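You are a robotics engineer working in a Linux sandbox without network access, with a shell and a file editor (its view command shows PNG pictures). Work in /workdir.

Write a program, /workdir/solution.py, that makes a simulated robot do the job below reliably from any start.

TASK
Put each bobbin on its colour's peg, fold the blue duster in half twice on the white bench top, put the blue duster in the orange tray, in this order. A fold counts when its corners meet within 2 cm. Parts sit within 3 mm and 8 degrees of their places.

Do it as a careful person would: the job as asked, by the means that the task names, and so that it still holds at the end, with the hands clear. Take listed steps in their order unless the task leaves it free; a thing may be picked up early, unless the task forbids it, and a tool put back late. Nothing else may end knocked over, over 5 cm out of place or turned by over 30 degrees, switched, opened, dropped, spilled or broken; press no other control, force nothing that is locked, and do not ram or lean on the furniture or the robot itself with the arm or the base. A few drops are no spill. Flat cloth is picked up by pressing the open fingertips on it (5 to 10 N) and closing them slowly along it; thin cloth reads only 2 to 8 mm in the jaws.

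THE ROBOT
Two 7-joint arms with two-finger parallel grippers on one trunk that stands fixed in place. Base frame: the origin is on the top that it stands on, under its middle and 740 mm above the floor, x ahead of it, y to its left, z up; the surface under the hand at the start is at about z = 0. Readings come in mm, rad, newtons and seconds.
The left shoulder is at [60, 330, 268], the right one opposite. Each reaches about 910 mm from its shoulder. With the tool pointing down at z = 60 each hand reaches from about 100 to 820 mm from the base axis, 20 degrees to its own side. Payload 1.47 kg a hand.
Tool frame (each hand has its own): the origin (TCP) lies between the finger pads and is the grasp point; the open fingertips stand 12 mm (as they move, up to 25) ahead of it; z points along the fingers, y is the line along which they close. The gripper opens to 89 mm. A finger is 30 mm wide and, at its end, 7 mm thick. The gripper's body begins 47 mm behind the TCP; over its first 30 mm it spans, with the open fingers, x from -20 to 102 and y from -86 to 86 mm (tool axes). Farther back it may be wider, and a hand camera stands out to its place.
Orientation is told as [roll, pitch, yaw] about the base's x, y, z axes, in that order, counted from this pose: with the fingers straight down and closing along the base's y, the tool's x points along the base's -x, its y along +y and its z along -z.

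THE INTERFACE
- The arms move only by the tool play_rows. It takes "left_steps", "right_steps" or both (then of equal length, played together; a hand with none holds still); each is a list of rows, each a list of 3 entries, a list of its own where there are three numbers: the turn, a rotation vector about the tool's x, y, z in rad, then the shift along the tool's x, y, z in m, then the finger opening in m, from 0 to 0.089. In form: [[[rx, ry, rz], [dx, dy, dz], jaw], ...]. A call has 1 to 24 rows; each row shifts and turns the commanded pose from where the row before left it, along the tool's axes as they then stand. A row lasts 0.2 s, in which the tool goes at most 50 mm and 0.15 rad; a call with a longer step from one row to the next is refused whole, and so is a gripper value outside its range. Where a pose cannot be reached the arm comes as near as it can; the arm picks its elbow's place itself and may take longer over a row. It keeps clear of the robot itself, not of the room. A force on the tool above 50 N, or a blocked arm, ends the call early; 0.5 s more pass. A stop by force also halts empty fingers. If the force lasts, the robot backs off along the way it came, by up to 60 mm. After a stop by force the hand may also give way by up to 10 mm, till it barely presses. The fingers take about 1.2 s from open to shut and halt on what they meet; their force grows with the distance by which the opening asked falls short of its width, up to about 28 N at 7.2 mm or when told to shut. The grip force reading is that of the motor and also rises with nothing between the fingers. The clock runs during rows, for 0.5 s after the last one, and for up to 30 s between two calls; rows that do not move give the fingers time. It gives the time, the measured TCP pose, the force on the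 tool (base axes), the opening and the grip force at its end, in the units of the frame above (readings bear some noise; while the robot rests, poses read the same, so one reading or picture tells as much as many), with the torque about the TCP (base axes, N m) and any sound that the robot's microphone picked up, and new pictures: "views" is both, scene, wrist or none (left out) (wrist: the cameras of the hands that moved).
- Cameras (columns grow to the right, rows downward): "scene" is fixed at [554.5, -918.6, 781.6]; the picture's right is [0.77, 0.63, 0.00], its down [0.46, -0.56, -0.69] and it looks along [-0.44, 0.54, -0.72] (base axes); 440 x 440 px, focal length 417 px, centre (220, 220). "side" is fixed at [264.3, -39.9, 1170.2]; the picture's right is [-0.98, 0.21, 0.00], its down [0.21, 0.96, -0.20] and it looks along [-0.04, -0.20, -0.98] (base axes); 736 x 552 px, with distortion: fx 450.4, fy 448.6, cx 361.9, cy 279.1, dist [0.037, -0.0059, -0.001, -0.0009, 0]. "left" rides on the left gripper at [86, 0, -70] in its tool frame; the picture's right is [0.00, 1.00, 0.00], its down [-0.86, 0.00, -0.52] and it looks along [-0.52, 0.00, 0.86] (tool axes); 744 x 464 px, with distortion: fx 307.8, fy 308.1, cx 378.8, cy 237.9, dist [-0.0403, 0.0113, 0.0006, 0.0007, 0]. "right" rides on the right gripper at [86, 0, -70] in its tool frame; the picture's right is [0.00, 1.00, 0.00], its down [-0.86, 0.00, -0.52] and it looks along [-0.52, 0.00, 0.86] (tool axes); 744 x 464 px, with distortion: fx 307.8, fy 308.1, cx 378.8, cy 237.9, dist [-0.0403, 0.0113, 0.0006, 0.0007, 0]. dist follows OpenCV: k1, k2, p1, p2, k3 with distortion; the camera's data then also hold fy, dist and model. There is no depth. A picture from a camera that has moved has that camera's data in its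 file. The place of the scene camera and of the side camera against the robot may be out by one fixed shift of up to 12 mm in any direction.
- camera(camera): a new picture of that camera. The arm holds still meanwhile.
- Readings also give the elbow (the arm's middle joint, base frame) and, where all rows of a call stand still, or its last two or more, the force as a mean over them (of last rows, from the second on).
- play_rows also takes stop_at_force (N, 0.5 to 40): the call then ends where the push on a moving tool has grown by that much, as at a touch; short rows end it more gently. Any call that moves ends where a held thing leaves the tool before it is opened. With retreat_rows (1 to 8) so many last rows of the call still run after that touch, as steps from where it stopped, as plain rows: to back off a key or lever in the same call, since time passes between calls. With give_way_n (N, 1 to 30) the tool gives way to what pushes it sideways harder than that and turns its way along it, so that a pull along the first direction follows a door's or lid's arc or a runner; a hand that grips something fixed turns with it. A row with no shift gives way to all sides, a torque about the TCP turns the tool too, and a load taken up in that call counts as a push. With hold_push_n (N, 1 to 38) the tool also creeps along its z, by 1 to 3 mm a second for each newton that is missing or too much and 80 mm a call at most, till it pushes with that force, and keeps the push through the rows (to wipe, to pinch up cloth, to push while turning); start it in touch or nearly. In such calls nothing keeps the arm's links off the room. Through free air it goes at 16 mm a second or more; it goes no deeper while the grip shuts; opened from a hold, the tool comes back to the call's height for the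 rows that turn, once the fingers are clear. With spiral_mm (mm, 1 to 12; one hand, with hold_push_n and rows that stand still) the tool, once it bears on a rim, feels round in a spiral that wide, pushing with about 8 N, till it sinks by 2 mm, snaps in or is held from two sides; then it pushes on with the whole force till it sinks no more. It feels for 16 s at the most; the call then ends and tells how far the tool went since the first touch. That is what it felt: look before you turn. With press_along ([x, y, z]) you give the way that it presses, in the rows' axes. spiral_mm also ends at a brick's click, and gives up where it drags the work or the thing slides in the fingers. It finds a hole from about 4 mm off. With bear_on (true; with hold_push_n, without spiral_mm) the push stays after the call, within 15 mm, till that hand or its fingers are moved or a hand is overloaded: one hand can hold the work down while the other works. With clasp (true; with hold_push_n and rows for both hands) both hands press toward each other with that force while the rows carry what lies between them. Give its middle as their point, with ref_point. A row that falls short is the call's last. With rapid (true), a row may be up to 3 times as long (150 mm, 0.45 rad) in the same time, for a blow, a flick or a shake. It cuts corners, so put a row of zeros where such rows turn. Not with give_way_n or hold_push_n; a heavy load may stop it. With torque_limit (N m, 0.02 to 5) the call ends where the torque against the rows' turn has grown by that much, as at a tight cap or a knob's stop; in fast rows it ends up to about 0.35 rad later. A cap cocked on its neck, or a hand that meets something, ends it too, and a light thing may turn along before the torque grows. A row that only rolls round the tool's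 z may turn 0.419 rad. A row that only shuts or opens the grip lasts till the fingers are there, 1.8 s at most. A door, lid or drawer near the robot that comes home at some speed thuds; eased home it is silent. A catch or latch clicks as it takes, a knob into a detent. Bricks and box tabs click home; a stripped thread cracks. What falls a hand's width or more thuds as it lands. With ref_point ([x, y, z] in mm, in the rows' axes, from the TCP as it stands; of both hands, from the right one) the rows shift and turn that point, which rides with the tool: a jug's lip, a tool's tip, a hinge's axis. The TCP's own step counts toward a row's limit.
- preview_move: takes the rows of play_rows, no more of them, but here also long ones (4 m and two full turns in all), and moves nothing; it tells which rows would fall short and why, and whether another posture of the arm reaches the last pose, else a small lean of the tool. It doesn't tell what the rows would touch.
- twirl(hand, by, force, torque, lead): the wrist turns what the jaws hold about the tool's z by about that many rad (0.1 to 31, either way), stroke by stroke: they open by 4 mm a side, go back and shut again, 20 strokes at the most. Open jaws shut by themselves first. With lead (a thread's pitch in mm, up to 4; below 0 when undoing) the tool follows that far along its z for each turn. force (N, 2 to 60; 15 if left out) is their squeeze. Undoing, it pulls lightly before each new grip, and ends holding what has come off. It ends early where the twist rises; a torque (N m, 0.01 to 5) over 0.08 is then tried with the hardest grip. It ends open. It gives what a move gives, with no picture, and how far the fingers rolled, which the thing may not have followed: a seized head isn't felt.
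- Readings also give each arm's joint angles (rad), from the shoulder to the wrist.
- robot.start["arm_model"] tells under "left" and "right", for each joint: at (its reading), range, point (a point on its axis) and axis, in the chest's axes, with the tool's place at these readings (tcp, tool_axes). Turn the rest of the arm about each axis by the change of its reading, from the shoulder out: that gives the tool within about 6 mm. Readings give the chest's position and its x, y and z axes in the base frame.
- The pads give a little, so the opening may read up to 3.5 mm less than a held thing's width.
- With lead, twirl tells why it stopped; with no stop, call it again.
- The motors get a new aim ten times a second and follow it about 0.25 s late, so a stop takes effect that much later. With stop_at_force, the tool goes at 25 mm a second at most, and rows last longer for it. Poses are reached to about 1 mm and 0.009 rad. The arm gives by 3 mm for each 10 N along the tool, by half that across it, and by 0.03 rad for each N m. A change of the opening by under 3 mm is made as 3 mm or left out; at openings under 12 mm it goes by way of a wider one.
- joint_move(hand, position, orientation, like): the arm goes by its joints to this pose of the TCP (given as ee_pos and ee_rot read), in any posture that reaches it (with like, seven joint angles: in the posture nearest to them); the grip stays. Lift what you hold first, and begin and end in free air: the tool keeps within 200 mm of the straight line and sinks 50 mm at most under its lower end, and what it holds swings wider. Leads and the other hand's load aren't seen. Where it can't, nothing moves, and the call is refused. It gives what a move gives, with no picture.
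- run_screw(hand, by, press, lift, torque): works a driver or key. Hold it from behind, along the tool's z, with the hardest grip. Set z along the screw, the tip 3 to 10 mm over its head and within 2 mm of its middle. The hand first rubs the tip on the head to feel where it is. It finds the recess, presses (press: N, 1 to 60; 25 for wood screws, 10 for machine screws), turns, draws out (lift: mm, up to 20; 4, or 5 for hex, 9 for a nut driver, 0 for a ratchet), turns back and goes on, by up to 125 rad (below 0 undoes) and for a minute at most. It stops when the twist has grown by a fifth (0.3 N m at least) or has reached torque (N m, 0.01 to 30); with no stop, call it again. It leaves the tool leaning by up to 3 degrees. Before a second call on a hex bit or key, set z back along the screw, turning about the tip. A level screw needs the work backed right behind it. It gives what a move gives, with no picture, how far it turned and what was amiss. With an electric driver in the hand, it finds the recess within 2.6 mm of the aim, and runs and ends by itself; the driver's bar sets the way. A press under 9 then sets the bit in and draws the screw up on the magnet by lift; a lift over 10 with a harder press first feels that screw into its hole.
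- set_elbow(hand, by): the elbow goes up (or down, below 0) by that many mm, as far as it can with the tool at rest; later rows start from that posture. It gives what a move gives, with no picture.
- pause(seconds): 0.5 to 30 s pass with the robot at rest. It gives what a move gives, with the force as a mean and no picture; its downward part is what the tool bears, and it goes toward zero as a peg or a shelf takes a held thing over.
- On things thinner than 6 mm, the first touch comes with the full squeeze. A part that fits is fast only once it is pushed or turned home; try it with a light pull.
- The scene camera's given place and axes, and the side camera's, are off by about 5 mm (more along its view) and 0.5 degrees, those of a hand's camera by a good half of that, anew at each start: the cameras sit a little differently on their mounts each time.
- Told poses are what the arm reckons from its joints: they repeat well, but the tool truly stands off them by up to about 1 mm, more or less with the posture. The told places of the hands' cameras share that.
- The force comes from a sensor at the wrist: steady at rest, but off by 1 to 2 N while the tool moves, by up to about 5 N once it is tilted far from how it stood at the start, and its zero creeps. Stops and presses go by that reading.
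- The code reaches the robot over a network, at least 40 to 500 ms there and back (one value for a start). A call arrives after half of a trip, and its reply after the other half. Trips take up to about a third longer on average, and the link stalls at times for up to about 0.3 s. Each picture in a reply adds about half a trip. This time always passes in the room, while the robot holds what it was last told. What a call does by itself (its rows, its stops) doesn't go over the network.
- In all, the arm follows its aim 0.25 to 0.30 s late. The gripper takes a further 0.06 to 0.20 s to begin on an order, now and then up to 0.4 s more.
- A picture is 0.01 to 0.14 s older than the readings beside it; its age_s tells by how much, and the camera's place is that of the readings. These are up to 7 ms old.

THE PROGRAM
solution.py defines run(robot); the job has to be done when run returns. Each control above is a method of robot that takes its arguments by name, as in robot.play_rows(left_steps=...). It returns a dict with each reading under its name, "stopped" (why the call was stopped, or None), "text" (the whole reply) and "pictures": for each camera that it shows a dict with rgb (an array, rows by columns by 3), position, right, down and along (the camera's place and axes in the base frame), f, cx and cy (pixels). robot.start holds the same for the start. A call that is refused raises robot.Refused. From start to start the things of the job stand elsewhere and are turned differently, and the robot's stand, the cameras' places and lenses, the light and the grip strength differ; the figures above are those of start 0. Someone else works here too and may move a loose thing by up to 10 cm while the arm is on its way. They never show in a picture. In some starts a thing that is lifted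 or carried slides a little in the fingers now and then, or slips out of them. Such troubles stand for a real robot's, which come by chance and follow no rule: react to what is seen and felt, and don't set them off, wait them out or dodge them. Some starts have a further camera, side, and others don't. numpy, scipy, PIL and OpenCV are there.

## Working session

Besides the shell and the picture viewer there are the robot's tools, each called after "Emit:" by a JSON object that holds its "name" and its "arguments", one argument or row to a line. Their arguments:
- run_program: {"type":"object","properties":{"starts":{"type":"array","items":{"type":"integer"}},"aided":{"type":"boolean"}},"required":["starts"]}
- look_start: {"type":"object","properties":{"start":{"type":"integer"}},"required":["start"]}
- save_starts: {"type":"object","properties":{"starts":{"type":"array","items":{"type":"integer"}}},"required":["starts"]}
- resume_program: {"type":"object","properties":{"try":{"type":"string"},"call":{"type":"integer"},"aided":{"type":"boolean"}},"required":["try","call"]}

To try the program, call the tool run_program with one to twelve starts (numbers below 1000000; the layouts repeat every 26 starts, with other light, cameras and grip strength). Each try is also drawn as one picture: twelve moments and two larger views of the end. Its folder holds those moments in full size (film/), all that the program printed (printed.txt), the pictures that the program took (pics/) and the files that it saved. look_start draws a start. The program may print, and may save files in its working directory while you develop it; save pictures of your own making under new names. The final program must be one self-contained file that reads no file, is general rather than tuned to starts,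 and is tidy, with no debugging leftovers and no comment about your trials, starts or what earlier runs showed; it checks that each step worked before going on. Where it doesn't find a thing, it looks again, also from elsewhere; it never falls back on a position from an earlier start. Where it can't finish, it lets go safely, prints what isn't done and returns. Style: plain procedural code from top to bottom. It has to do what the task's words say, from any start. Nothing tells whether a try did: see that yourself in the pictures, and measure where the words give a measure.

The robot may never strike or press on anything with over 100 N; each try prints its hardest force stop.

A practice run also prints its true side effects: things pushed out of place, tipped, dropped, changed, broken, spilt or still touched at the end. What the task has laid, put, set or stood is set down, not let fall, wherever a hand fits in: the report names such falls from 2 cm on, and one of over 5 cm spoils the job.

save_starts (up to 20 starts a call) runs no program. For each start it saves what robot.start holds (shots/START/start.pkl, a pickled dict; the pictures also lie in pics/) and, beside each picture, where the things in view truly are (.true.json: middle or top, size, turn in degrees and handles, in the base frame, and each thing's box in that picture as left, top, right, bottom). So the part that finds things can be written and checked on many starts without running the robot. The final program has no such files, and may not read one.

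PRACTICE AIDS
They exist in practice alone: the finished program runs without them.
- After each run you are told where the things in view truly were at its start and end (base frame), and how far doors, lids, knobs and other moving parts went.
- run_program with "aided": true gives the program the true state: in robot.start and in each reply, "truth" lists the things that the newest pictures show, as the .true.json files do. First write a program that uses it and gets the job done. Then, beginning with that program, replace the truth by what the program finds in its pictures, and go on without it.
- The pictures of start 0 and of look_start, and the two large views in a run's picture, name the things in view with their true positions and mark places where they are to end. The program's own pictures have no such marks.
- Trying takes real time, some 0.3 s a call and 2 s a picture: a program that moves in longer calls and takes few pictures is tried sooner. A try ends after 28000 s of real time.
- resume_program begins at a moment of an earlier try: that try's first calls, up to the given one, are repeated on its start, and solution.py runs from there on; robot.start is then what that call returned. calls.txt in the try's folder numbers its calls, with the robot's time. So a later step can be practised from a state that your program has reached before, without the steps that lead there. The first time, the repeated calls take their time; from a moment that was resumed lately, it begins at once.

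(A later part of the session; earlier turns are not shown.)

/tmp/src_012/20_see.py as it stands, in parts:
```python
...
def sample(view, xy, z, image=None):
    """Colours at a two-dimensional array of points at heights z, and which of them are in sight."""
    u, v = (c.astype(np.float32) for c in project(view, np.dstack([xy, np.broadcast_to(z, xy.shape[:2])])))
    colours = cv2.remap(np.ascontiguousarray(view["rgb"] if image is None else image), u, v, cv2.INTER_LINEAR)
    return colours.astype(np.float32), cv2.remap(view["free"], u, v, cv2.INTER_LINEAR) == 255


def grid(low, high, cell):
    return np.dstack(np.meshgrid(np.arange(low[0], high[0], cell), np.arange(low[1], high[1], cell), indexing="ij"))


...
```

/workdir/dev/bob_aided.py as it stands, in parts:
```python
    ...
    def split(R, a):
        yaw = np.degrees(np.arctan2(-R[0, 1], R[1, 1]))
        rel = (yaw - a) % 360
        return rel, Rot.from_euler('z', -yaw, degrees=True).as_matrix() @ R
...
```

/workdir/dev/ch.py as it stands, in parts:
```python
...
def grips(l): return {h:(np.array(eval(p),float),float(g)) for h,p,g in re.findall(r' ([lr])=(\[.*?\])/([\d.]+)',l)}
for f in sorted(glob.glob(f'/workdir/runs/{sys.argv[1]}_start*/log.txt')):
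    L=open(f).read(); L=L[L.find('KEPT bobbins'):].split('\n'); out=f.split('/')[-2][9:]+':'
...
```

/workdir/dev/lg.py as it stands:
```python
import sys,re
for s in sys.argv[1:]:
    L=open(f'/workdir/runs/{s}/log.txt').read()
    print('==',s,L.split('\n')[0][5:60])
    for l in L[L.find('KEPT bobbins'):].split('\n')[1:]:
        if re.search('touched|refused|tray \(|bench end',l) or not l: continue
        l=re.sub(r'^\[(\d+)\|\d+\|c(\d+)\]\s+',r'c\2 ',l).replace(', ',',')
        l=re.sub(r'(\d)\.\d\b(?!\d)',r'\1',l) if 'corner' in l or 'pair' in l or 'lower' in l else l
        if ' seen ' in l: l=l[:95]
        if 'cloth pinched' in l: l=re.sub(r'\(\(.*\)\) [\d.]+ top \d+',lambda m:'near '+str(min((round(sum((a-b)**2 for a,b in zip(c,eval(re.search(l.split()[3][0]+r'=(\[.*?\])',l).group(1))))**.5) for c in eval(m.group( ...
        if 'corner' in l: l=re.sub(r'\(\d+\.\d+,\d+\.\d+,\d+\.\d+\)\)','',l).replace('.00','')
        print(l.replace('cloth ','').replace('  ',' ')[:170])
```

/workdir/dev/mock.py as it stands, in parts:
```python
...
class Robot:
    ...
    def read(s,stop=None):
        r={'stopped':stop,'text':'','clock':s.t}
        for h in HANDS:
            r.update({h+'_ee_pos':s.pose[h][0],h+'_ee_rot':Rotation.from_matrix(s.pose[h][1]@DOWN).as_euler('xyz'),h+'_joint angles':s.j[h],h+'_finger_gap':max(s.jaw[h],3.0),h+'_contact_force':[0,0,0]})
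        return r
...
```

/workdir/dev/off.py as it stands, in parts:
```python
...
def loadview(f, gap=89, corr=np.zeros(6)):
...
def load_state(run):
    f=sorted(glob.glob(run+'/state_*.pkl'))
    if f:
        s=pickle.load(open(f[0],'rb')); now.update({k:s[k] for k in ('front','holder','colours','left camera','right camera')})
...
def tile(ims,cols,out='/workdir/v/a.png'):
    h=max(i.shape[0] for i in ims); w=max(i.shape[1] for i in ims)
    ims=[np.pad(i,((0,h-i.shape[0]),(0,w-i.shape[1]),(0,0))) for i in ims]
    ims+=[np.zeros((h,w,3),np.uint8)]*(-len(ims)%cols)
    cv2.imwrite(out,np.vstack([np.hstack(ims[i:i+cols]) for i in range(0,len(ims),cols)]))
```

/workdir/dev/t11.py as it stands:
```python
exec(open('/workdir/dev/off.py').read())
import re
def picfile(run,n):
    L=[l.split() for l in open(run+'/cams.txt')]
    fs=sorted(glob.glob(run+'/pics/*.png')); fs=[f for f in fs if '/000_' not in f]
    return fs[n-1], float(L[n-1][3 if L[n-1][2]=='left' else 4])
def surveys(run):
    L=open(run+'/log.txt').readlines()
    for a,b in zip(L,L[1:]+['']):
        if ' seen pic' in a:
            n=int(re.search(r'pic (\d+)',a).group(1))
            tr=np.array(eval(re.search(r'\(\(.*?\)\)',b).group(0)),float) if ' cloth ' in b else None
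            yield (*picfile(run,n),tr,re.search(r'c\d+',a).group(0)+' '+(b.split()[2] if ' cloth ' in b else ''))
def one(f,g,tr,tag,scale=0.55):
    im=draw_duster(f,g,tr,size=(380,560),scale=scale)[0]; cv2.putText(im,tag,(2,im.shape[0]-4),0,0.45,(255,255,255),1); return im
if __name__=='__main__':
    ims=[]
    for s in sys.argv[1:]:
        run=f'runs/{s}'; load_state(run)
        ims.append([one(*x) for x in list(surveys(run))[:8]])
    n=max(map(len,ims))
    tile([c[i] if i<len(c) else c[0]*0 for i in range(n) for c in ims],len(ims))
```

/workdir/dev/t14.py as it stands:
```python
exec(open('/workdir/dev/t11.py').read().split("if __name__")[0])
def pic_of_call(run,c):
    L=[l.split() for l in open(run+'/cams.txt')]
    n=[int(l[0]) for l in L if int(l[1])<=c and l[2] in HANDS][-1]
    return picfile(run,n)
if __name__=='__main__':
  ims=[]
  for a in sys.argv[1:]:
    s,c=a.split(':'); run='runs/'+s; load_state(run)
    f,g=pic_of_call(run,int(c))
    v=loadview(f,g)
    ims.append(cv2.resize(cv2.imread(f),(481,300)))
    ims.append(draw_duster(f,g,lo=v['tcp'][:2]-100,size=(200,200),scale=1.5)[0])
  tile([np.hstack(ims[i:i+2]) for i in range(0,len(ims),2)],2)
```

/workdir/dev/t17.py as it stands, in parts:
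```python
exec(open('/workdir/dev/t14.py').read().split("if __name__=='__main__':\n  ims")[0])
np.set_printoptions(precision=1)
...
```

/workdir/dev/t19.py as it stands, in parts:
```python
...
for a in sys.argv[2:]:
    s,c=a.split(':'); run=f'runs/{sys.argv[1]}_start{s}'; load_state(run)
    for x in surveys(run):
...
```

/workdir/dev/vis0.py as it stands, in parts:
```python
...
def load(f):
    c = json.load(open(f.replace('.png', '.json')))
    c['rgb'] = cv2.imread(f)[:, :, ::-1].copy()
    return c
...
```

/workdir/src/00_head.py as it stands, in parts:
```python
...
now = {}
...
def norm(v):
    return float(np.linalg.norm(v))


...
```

```bash
cd /workdir && cat > dev/t20.py <<'E'
exec(open('/workdir/dev/t14.py').read().split("if __name__=='__main__':\n  ims")[0])
ims=[]
for s in sys.argv[2:]:
    run=f'runs/{sys.argv[1]}_start{s}'; load_state(run)
    L=open(run+'/log.txt').read(); L=L[L.find('] pair'):]
    for c,h,tip in re.findall(r'\|c(\d+)\] corner (\w+) \[(.*?)\]',L)[:8]:
        f,g=pic_of_call(run,int(c)); tip=np.array(tip.split(),float)
        v=loadview(f,g,now[h+' camera']); xy=grid(tip-60,tip+60,0.63); im=np.clip(sample(v,xy,3.0)[0][...,::-1]*1.35,0,255).astype(np.uint8).copy()
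        cv2.putText(im,f'{s}:{c}{h[0]}',(2,12),0,0.45,(0,0,255),1); ims.append(im)
tile(ims,8)
E
python3 -W ignore dev/t20.py 013 36 25 2 6 9
```

```text
(no output)
```

View /workdir/v/a.png

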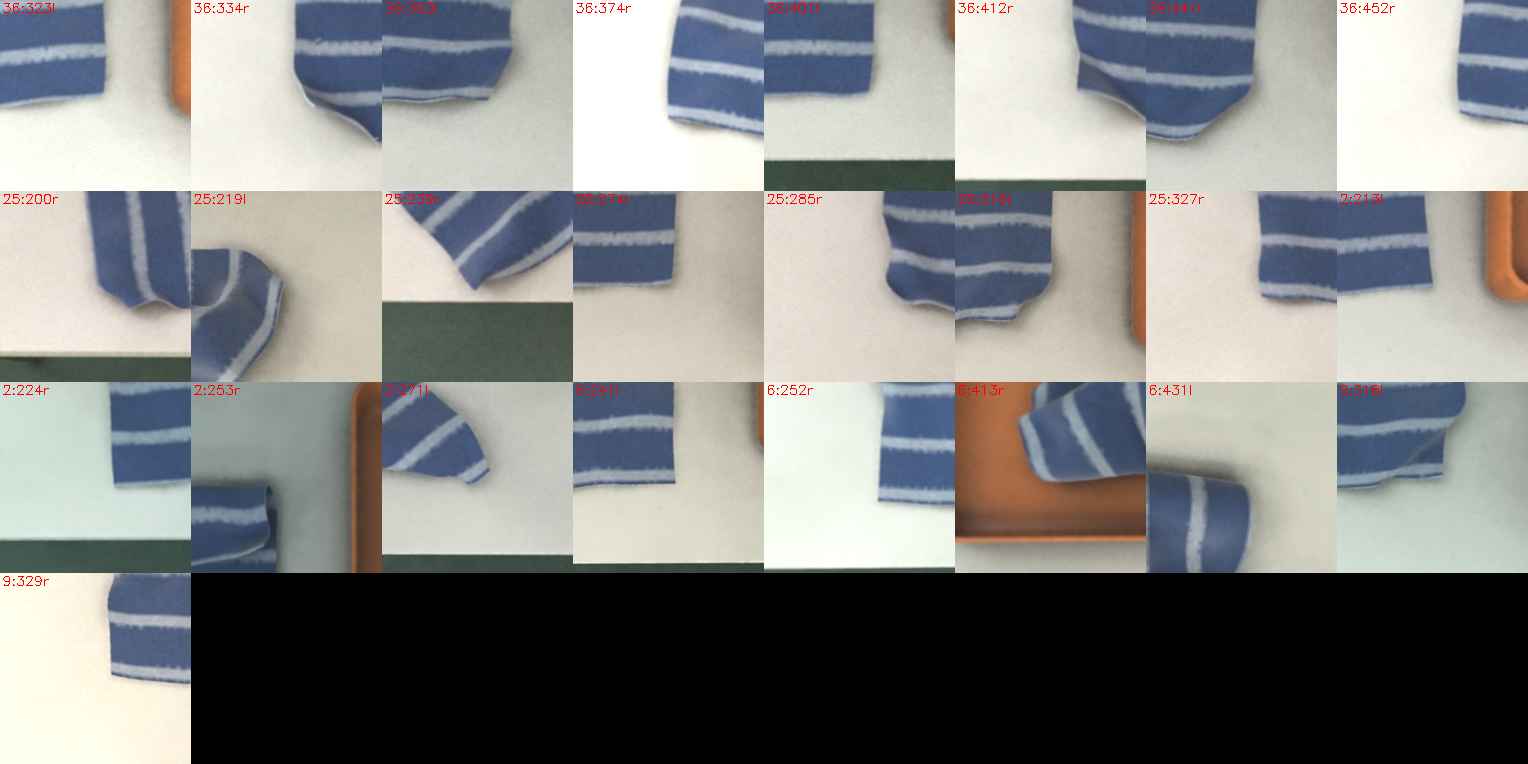

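```bash
cd /workdir && python3 - <<'E'
import glob,re,json,numpy as np
for f in sorted(glob.glob('runs/01[23]_start*/log.txt')):
    D=[]
    for l in open(f):
        if ' cloth ' in l and ('survey' in l or 'half' in l or 'released' in l):
            C=np.array(eval(re.search(r'\(\(.*?\)\)',l).group(0)),float)
            D.append(np.linalg.norm(C-np.roll(C,-1,0),axis=1))
    if D: print(f[5:16],np.max(D,0).round().astype(int),end=' ; ')
T=json.load(open(glob.glob('shots/0/pics/*side*.true.json')[0]))['things']
print([t for t in T if 'duster' in t['name'] or 'tray' in t['name']])
E
python3 -W ignore dev/lg.py 013_start6 | sed -n '53,72p' | cut -c1-165
```

```text
012_start12 [373 332 389 320] ; 012_start23 [238 352 226 352] ; 012_start26 [378 174 379 290] ; 012_start29 [319 379 339 346] ; 012_start34 [279 156 380 154] ; 012_start36 [376 198 368 173] ; 012_start37 [250 331 271 261] ; 012_start41 [376 316 396 288] ; 012_start5/ [153 355 151 373] ; 012_start50 [370 256 391 348] ; 012_start7/ [341 296 313 315] ; 013_start12 [365 185 391 156] ; 013_start13 [248 355 389 283] ; 013_start14 [240 364 132 310] ; 013_start17 [287 376 251 303] ; 013_start19 [214 364 161 374] ; 013_start2/ [379 276 394 279] ; 013_start21 [371 359 366 360] ; 013_start25 [362 375 379 379] ; 013_start36 [379 187 390 172] ; 013_start6/ [386 370 385 384] ; 013_start9/ [377 193 383 240] ; [{'name': 'blue duster', 'centre': [256.0, -198.0, 19.0], 'corners': [[396.0, -144.0, 5.0], [158.0, -104.0, 9.0], [164.0, -228.0, 1.0], [335.0, -334.0, 1.0]], 'top_z': 62.0, 'own_corners': [[223.0, -225.0, 1.0], [145.0, -143.0, 1.0], [313.0, -187.0, 1.0], [335.0, -334.0, 1.0]], 'lies_open': 0.29, 'box': [302, 263, 402, 351]}, {'name': 'cloth tray', 'top': [260.0, 125.0, 4.0], 'size': [266.0, 266.0], 'yaw': 90.0}, {'name':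 'orange tray', 'centre': [260.0, 125.0, 14.0], 'size': [272.0, 272.0, 28.0], 'yaw': 90.0, 'tilt': 0, 'foot_top_z': [0.0, 28.0], 'box': [315, 370, 448, 493]}]
c333 ridge hangs ((281,-191,54),(241,-193,79),(241,-191,46),(242,-182,55)) 0.06 top 259 l=[265,-31,214]/3.3 r=[265,-173,215]/4.4
c336 ridge laid ((313,-203,1),(314,-204,5),(285,-209,1),(295,-198,2)) 0.19 top 57 l=[428,-34,12]/3.3 r=[428,-172,12]/4.4
c347 seen pic 81 area 0.26 (((260,-18),0.88),((452,-215),0.78),((452,-10),0.73),((266,-209),0.3
c347 survey ((302,-202,1),(300,-203,5),(271,-206,1),(282,-196,3)) 0.24 top 31
c347 outline 2 ((452.00,-14.00),(451.00,-214.00),(270.00,-207.00),(262.00,-20.00)) [199.7 180.7 187.3 190.2] 1.05
c347 KEPT folds2_4 596.60
c354 edge left [430.1 -30.2] 269.64 True
c354 drift [ 6. 12.9 31.7]
c363 seen pic 84 area 0.26 (((453,-222),0.83),((261,-23),0.80),((455,-19),0.61),((266,-208),0.1
c363 survey ((302,-202,1),(300,-203,5),(271,-206,1),(282,-196,3)) 0.24 top 31
c363 outline 2 ((453.00,-21.00),(452.00,-219.00),(270.00,-206.00),(264.00,-23.00)) [197.8 182. 183.2 189.5] 1.06
c363 KEPT folds2_5 622.10
c370 edge left [431.1 -37.2] 269.66 True
c370 drift [ 4.6 9. 26.5]
c377 pinched left near 198 l=[431,-37,9]/5.9
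c381 edge right [ 430.1 -203. ] 89.66 True
c388 pinched right near 87 l=[432,-37,10]/5.9 r=[430,-203,6]/1.5
c392 tray again ([308.5 178.5  0. ],[308.5 172.5  0.9])
c395 ridge hangs ((198,194,13),(237,124,128),(169,176,31),(171,186,28)) 0.10 top 242 l=[215,260,218]/5.3 r=[215,96,219]/1.5
c398 ridge laid ((208,183,6),(292,127,5),(193,192,5),(229,203,20)) 0.20 top 58 l=[379,260,15]/5.3 r=[378,97,15]/1.5
```

```bash
cd /workdir && ls && wc -l src/*.py dev/*.py && cat build.py && cat src/00_head.py
```

```text
build.py
dev
mont.py
ov.py
overview.txt
pics
runs
shots
sl.py
solution.py
src
start0
v
    84 src/00_head.py
   232 src/10_arm.py
   307 src/20_see.py
   405 src/30_bobbins.py
   106 src/40_cloth_see.py
   469 src/50_cloth.py
    24 src/90_main.py
    52 dev/bob_aided.py
    18 dev/ch.py
    17 dev/e1.py
    17 dev/e2.py
    16 dev/e3.py
    16 dev/e4.py
    96 dev/e5.py
    92 dev/e6.py
    11 dev/e7.py
    16 dev/e8.py
    12 dev/kin0.py
    12 dev/lg.py
    72 dev/lib0.py
    70 dev/mock.py
    53 dev/off.py
    63 dev/prelude.py
    10 dev/st.py
    19 dev/t1.py
     7 dev/t10.py
    22 dev/t11.py
     5 dev/t12.py
    21 dev/t13.py
    14 dev/t14.py
    11 dev/t15.py
     7 dev/t16.py
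    22 dev/t17.py
    22 dev/t18.py
     7 dev/t19.py
    16 dev/t2.py
    10 dev/t20.py
    19 dev/t3.py
    22 dev/t4.py
    15 dev/t5.py
     8 dev/t6.py
     9 dev/t7.py
    23 dev/t8.py
    13 dev/t9.py
    24 dev/vis0.py
  2586 total
import sys, glob, re
src = ''.join(open(f).read() for f in sorted(glob.glob('/workdir/src/*.py')))
if sys.argv[1:] == ['final']:
    import ast
    drop = set()
    for node in ast.walk(ast.parse(src)):
        if isinstance(node, ast.Expr) and isinstance(node.value, ast.Call) and getattr(node.value.func, 'id', '') in ('trace', 'truth_log', 'keep', 'cloth_log'):
            drop |= set(range(node.lineno, node.end_lineno + 1))
    src = ''.join(l for i, l in enumerate(src.splitlines(True), 1) if i not in drop)
else:
    src += open('/workdir/dev/prelude.py').read() + ''.join('\n' + open(f).read() for f in sys.argv[1:] if f.endswith('.py'))
    import pickle, zlib, base64, os
    for f in sys.argv[1:]:
        if f.endswith('.pkl'):
            s = pickle.load(open(f, 'rb')); s.pop('room', None)
            calls = [l.split() for l in open(os.path.dirname(f) + '/calls.txt') if l[0].isdigit()]
            if '_clock' not in s:
                tag = os.path.basename(f)[6:-4]
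                line = [l for l in open(os.path.dirname(f) + '/log.txt') if 'KEPT ' + tag in l][0]
                t = float(line[1:].split('|')[0])
                s['_tag'], s['_clock'] = tag, max(float(c[1]) for c in calls if float(c[1]) < t + 0.8)
            print(f, 'call', [(c[0], c[1], c[3]) for c in calls if abs(float(c[1]) - s['_clock']) < 0.25])
            src += '_STATES.append(%r)\n' % base64.b64encode(zlib.compress(pickle.dumps(s))).decode()
compile(src, 'solution.py', 'exec')
open('/workdir/solution.py', 'w').write(src)
print(len(src.splitlines()), 'lines')
"""Bobbins onto their pegs, then the duster is spread, folded twice and laid in the tray.

Lengths are in mm and angles in degrees, in the base frame, unless a name says otherwise.
"""
import itertools

import cv2
import numpy as np
from scipy import ndimage
from scipy.optimize import least_squares, linear_sum_assignment
from scipy.spatial.transform import Rotation

HANDS = ("left", "right")
DOWN = np.diag([-1.0, 1.0, -1.0])
UP = np.array([0.0, 0.0, 1.0])
OPEN = 89.0

COLOURS = ("red", "yellow", "green", "blue", "white", "black")
HUES = {"red": (0, 17), "copper": (-37, 14), "yellow": (-80, 17), "green": (-141, 22), "blue": (122, 24)}
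BOBBIN_RADIUS, BOBBIN_HEIGHT, BORE_RADIUS, WINDING_RADIUS = 20.5, 46.0, 5.0, 18.0
PLATE_TOP, PEG_TOP, DISC_RADIUS = 10.0, 48.0, 28.0
PEG_GRID = np.array([(u, v) for v in (-34.0, 34.0) for u in (-68.0, 0.0, 68.0)])
PLATE_HALF = np.array([104.0, 70.0])
GRIP_HEIGHT, SKIM, HOVER = 43.0, 10.0, 118.0
BENCH_DEPTH = 680.0
MAP_CORNER, MAP_CELL = np.array([-250.0, -950.0]), 5.0
TRAY_HALF, TRAY_FLOOR, TRAY_RIM = 136.0, 4.0, 28.0
DUSTER = 378.0
FINGER_REACH, PINCH_JAW = 25.0, 60.0
TUNE = {"jaw": 60.0, "low": 7.0, "unroll": 0.8, "jaw2": 60.0, "rounds": 20}

now = {}


class GiveUp(Exception):
    """A step cannot be finished."""


# ---------------------------------------------------------------- geometry

def vec(*values):
    return np.array(values, float)


def at(xy, z):
    return vec(xy[0], xy[1], z)


def norm(v):
    return float(np.linalg.norm(v))


def unit(v):
    return v / max(norm(v), 1e-9)


def heading(v):
    return float(np.degrees(np.arctan2(v[1], v[0])))


def toward(angle):
    return vec(np.cos(np.radians(angle)), np.sin(np.radians(angle)))


def across(v):
    return vec(-v[1], v[0])


def wrap(angle):
    return (angle + 180.0) % 360.0 - 180.0


def plane_turn(angle):
    return np.array([toward(angle), toward(angle + 90.0)]).T


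def pointing(yaw, pitch=0.0, roll=0.0):
    """Tool axes; with a positive pitch the fingers lean toward the camera's side and lift it."""
    return Rotation.from_euler("xyz", [roll, pitch, yaw], degrees=True).as_matrix() @ DOWN


def turn_between(a, b):
    return Rotation.from_matrix(a.T @ b).as_rotvec()
```

```bash
cd /workdir && cat src/10_arm.py
```

```text
# ---------------------------------------------------------------- arm model

def spin(axis, angle):
    k = np.array([[0, -axis[2], axis[1]], [axis[2], 0, -axis[0]], [-axis[1], axis[0], 0]])
    return np.eye(3) + np.sin(angle) * k + (1 - np.cos(angle)) * (k @ k)


def read_arm_model(start):
    for hand in HANDS:
        told = start["arm_model"][hand]
        axes = np.array(told["axis"], float)
        now[hand + " arm"] = {
            "at": np.array(told["at"]), "range": np.array(told["range"]), "point": np.array(told["point"]),
            "axis": axes / np.linalg.norm(axes, axis=1, keepdims=True), "tcp": np.array(told["tcp"]),
            "tool": np.array(told["tool_axes"]).T, "chest": np.array(start["chest position"], float)}


def foot(hand):
    """Where the arm stands on the bench."""
    return now[hand + " arm"]["point"][0][:2]


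def forward(hand, joints):
    """Tool place, tool axes, and each joint's point and axis."""
    arm = now[hand + " arm"]
    turn, shift, points, axes = np.eye(3), arm["chest"], [], []
    for axis, point, change in zip(arm["axis"], arm["point"], joints - arm["at"]):
        points.append(turn @ point + shift)
        axes.append(turn @ axis)
        step = spin(axis, change)
        shift = shift + turn @ (point - step @ point)
        turn = turn @ step
    return turn @ arm["tcp"] + shift, turn @ arm["tool"], np.array(points), np.array(axes)


def inverse(hand, place, axes, seed):
    """Joint angles for a pose, with the elbow swung as in the seed; None if out of reach."""
    joints, free = np.array(seed, float), [0, 1, 3, 4, 5, 6]
    limits = now[hand + " arm"]["range"]
    for _ in range(25):
        tcp, tool, points, joint_axes = forward(hand, joints)
        sine = np.cross(tool.T, axes.T).sum(axis=0) / 2
        twist = sine if np.trace(tool.T @ axes) > 2 else tool @ turn_between(tool, axes)
        error = np.concatenate([(place - tcp) / 300, twist])
        if norm(error) < 1e-3:
            joints = (joints + np.pi) % (2 * np.pi) - np.pi
            inside = np.all(joints > limits[:, 0] + 0.02) and np.all(joints < limits[:, 1] - 0.02)
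            return joints if inside else None
        jacobian = np.vstack([np.cross(joint_axes, tcp - points).T / 300, joint_axes.T])[:, free]
        step = jacobian.T @ np.linalg.solve(jacobian @ jacobian.T + 1e-3 * np.eye(6), error)
        joints[free] += step * min(1.0, 0.5 / np.abs(step).max())
    return None


HAND_BALLS = np.array([(0, 0, -115, 45), (0, 35, -70, 32), (0, -35, -70, 32), (86, 0, -82, 27), (50, 0, -115, 22),
                       (0, 42, -35, 20), (0, -42, -35, 20), (0, 22, 5, 17), (0, -22, 5, 17)], float)


def arm_balls(hand, joints):
    """Balls (x, y, z, radius) round the arm; the last ones, from the wrist on, make up the hand."""
    tcp, tool, points, axes = forward(hand, joints)
    shoulder, upper, elbow, wrist, flange = points[[0, 2, 3, 4, 6]]
    links = [((shoulder + upper) / 2, 65), (upper, 58), (elbow + 55 * axes[3], 65), (elbow - 55 * axes[3], 65),
             (0.7 * elbow + 0.3 * wrist, 62), (0.35 * elbow + 0.65 * wrist, 62),
             (wrist, 62), (flange - 90 * tool[:, 2], 50), (flange - 20 * tool[:, 2], 46)]
    links = np.array([(*centre, radius) for centre, radius in links])
    return np.vstack([links, np.column_stack([HAND_BALLS[:, :3] @ tool.T + tcp, HAND_BALLS[:, 3]])])


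TRUNK_BALLS = np.array([(0, 0, 30, 52), (35, 0, 105, 36), (-20, 0, 105, 36), (-75, 0, 115, 38), (-140, 0, 960, 110)]
                       + [(-(z - 100) / 6, 0, z, 22) for z in range(130, 900, 30)], float)


def gap_between(a, b):
    return float((np.linalg.norm(a[:, None, :3] - b[None, :, :3], axis=2) - a[:, None, 3] - b[None, :, 3]).min())


def clearance(hand, joints, other=None):
    """Least distance from the arm to the wall, the trunk, its own column and the other arm."""
    balls = arm_balls(hand, joints)
    column = np.array([(*foot(hand), z, 50) for z in (20, 60, 100, 140, 180)] + [(*foot(hand), 260, 46)])
    gaps = [(balls[:, 0] - balls[:, 3]).min() - (now["front"] - BENCH_DEPTH) - 5,
            gap_between(balls, TRUNK_BALLS), gap_between(balls[6:], column), (balls[:12, 2] - balls[:12, 3]).min()]
    if other is not None:
        gaps.append(gap_between(balls, other))
    return min(gaps)


def other_hand(hand):
    return HANDS[hand == "left"]


def other_balls(hand):
    return arm_balls(other_hand(hand), joints_of(other_hand(hand)))


def unfolded(joints):
    """Whether the arm is open enough for its elbow to swing either way, as it may in rows."""
    return joints[1] > -0.6 and joints[3] < 2.9


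def posture(hand, place, axes, other=None, margin=8.0):
    """A clear elbow-up posture for a pose, or None."""
    sense = now[hand + " arm"]["axis"][0][2]
    azimuth = heading((place - 200 * axes[:, 2])[:2] - foot(hand))
    roll = wrap(sense * (azimuth + 180 - heading(-across(axes[:2, 1]))))
    joints = inverse(hand, place, axes, vec(sense * np.radians(azimuth), -0.2, 0.0, 2.2, 0.0, 1.1, np.radians(roll)))
    return joints if joints is not None and clearance(hand, joints, other) > margin else None


# ---------------------------------------------------------------- moving

def place_of(hand):
    return np.array(now["reading"][hand + "_ee_pos"], float)


def axes_of(hand):
    return Rotation.from_euler("xyz", now["reading"][hand + "_ee_rot"]).as_matrix() @ DOWN


def joints_of(hand):
    return np.array(now["reading"][hand + "_joint angles"], float)


def gap_of(hand):
    return now["reading"][hand + "_finger_gap"]


def rows_along(hand, way, counts):
    """Rows through the way's (place, axes, opening) marks; None keeps a value."""
    place, axes, jaw, rows = place_of(hand), axes_of(hand), now[hand + " jaw"], []
    for (next_place, next_axes, next_jaw), count in zip(way, counts):
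        shift = np.zeros(3) if next_place is None else (next_place - place) / count
        turn = np.zeros(3) if next_axes is None else turn_between(axes, next_axes) / count
        for opening in np.linspace(jaw, jaw if next_jaw is None else next_jaw, count + 1)[1:]:
            rows.append([turn.tolist(), (axes.T @ shift / 1000).tolist(), float(opening) / 1000])
            place, axes, jaw = place + shift, axes @ Rotation.from_rotvec(turn).as_matrix(), opening
    return rows


def row_counts(ways, step, least):
    counts = np.full(len(next(iter(ways.values()))), least)
    for hand, way in ways.items():
        place, axes = place_of(hand), axes_of(hand)
        for i, (next_place, next_axes, _) in enumerate(way):
            next_place, next_axes = place if next_place is None else next_place, axes if next_axes is None else next_axes
            counts[i] = np.ceil(max(counts[i], norm(next_place - place) / step, norm(turn_between(axes, next_axes)) / 0.14))
            place, axes = next_place, next_axes
    return counts


def move(ways, step=45.0, least=1, **options):
    """Plays the hands' ways together. Returns why it was stopped, or None."""
    counts = row_counts(ways, step, least)
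    rows = {hand: rows_along(hand, way, counts) for hand, way in ways.items()}
    for first in range(0, counts.sum(), 24):
        steps = {hand + "_steps": rows[hand][first:first + 24] for hand in rows}
        now["reading"] = now["robot"].play_rows(**steps, **options)
        for hand in rows:
            now[hand + " jaw"] = steps[hand + "_steps"][-1][2] * 1000
        if now["reading"]["stopped"]:
            break
    return now["reading"]["stopped"]


def go(hand, place=None, axes=None, jaw=None, **options):
    return move({hand: [(place, axes, jaw)]}, **options)


def reachable(hand, way):
    """Whether the way can be played from where the hand is, with the arm clear."""
    joints = inverse(hand, *way[-1][:2], joints_of(hand))
    if joints is None or clearance(hand, joints) < 3:
        return False
    rows = rows_along(hand, way, [max(1, 20 // len(way))] * len(way))
    return "short" not in now["robot"].preview_move(**{hand + "_steps": rows})["text"]


def sweep_is_clear(hand, first, last, lowest):
    other = other_balls(hand)
    least = min(5.0, clearance(hand, first, other) - 2)
    for joints in np.linspace(first, last, int(np.abs(last - first).max() / 0.12) + 3)[1:-1]:
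        if clearance(hand, joints, other) < least or forward(hand, joints)[0][2] < lowest:
            return False
    return True


def travel(hand, place, axes, goal=None, lowest=None):
    """Takes the hand through free air to a pose, by its joints. Returns whether it got there."""
    other = other_balls(hand)
    goal = posture(hand, place, axes, other) if goal is None else goal
    if goal is None:
        return False
    first = joints_of(hand)
    lowest = min(place[2], place_of(hand)[2]) - 8 if lowest is None else lowest
    ends = []
    for joints in (first, goal):
        tcp, tool = forward(hand, joints)[:2]
        radial = tcp[:2] - foot(hand)
        detours = [at(foot(hand) + unit(radial) * reach, max(tcp[2], lowest) + lift) + vec(ahead, 0, 0)
                   for reach, lift, ahead in ((norm(radial), 70, 0), (360, 90, 0), (norm(radial), 70, 130), (330, 200, 100))]
        ends.append([q for q in (posture(hand, p, tool, other) for p in detours) if q is not None])
    routes = [[]] + [[q] for q in ends[0] + ends[1]] + [list(pair) for pair in itertools.product(*ends)]
    for route in routes:
        stations = [first] + route + [goal]
        if all(sweep_is_clear(hand, a, b, lowest) for a, b in zip(stations, stations[1:])):
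            if all(sweep(hand, a, b) for a, b in zip(stations, stations[1:])):
                return go(hand, place, axes) is None if norm(place_of(hand) - place) > 4 else True
            if norm(joints_of(hand) - first) > 0.05:
                return False
    return False


def sweep(hand, first, last):
    """Turns the joints evenly from one posture to another; rows take over where that is refused."""
    span = np.abs(last - first)[:6].max()
    tcp, tool = forward(hand, last)[:2]
    if span < 1.1:
        try:
            now["reading"] = now["robot"].joint_move(
                hand=hand, position=tcp.tolist(), like=last.tolist(),
                orientation=Rotation.from_matrix(tool @ DOWN).as_euler("xyz").tolist())
            trace("?sweep", now["reading"]["stopped"], tcp, np.round(joints_of(hand), 2).tolist())
            return not now["reading"]["stopped"]
        except now["robot"].Refused:
            trace("refused", hand, tcp, np.round(last, 2).tolist(), span)
            if span < 0.3:
                way = [(*forward(hand, joints)[:2], None) for joints in np.linspace(first, last, 4)[1:]]
                return reachable(hand, way) and not move({hand: way})
    middle = (first + last) / 2
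    return sweep(hand, first, middle) and sweep(hand, middle, last)
```

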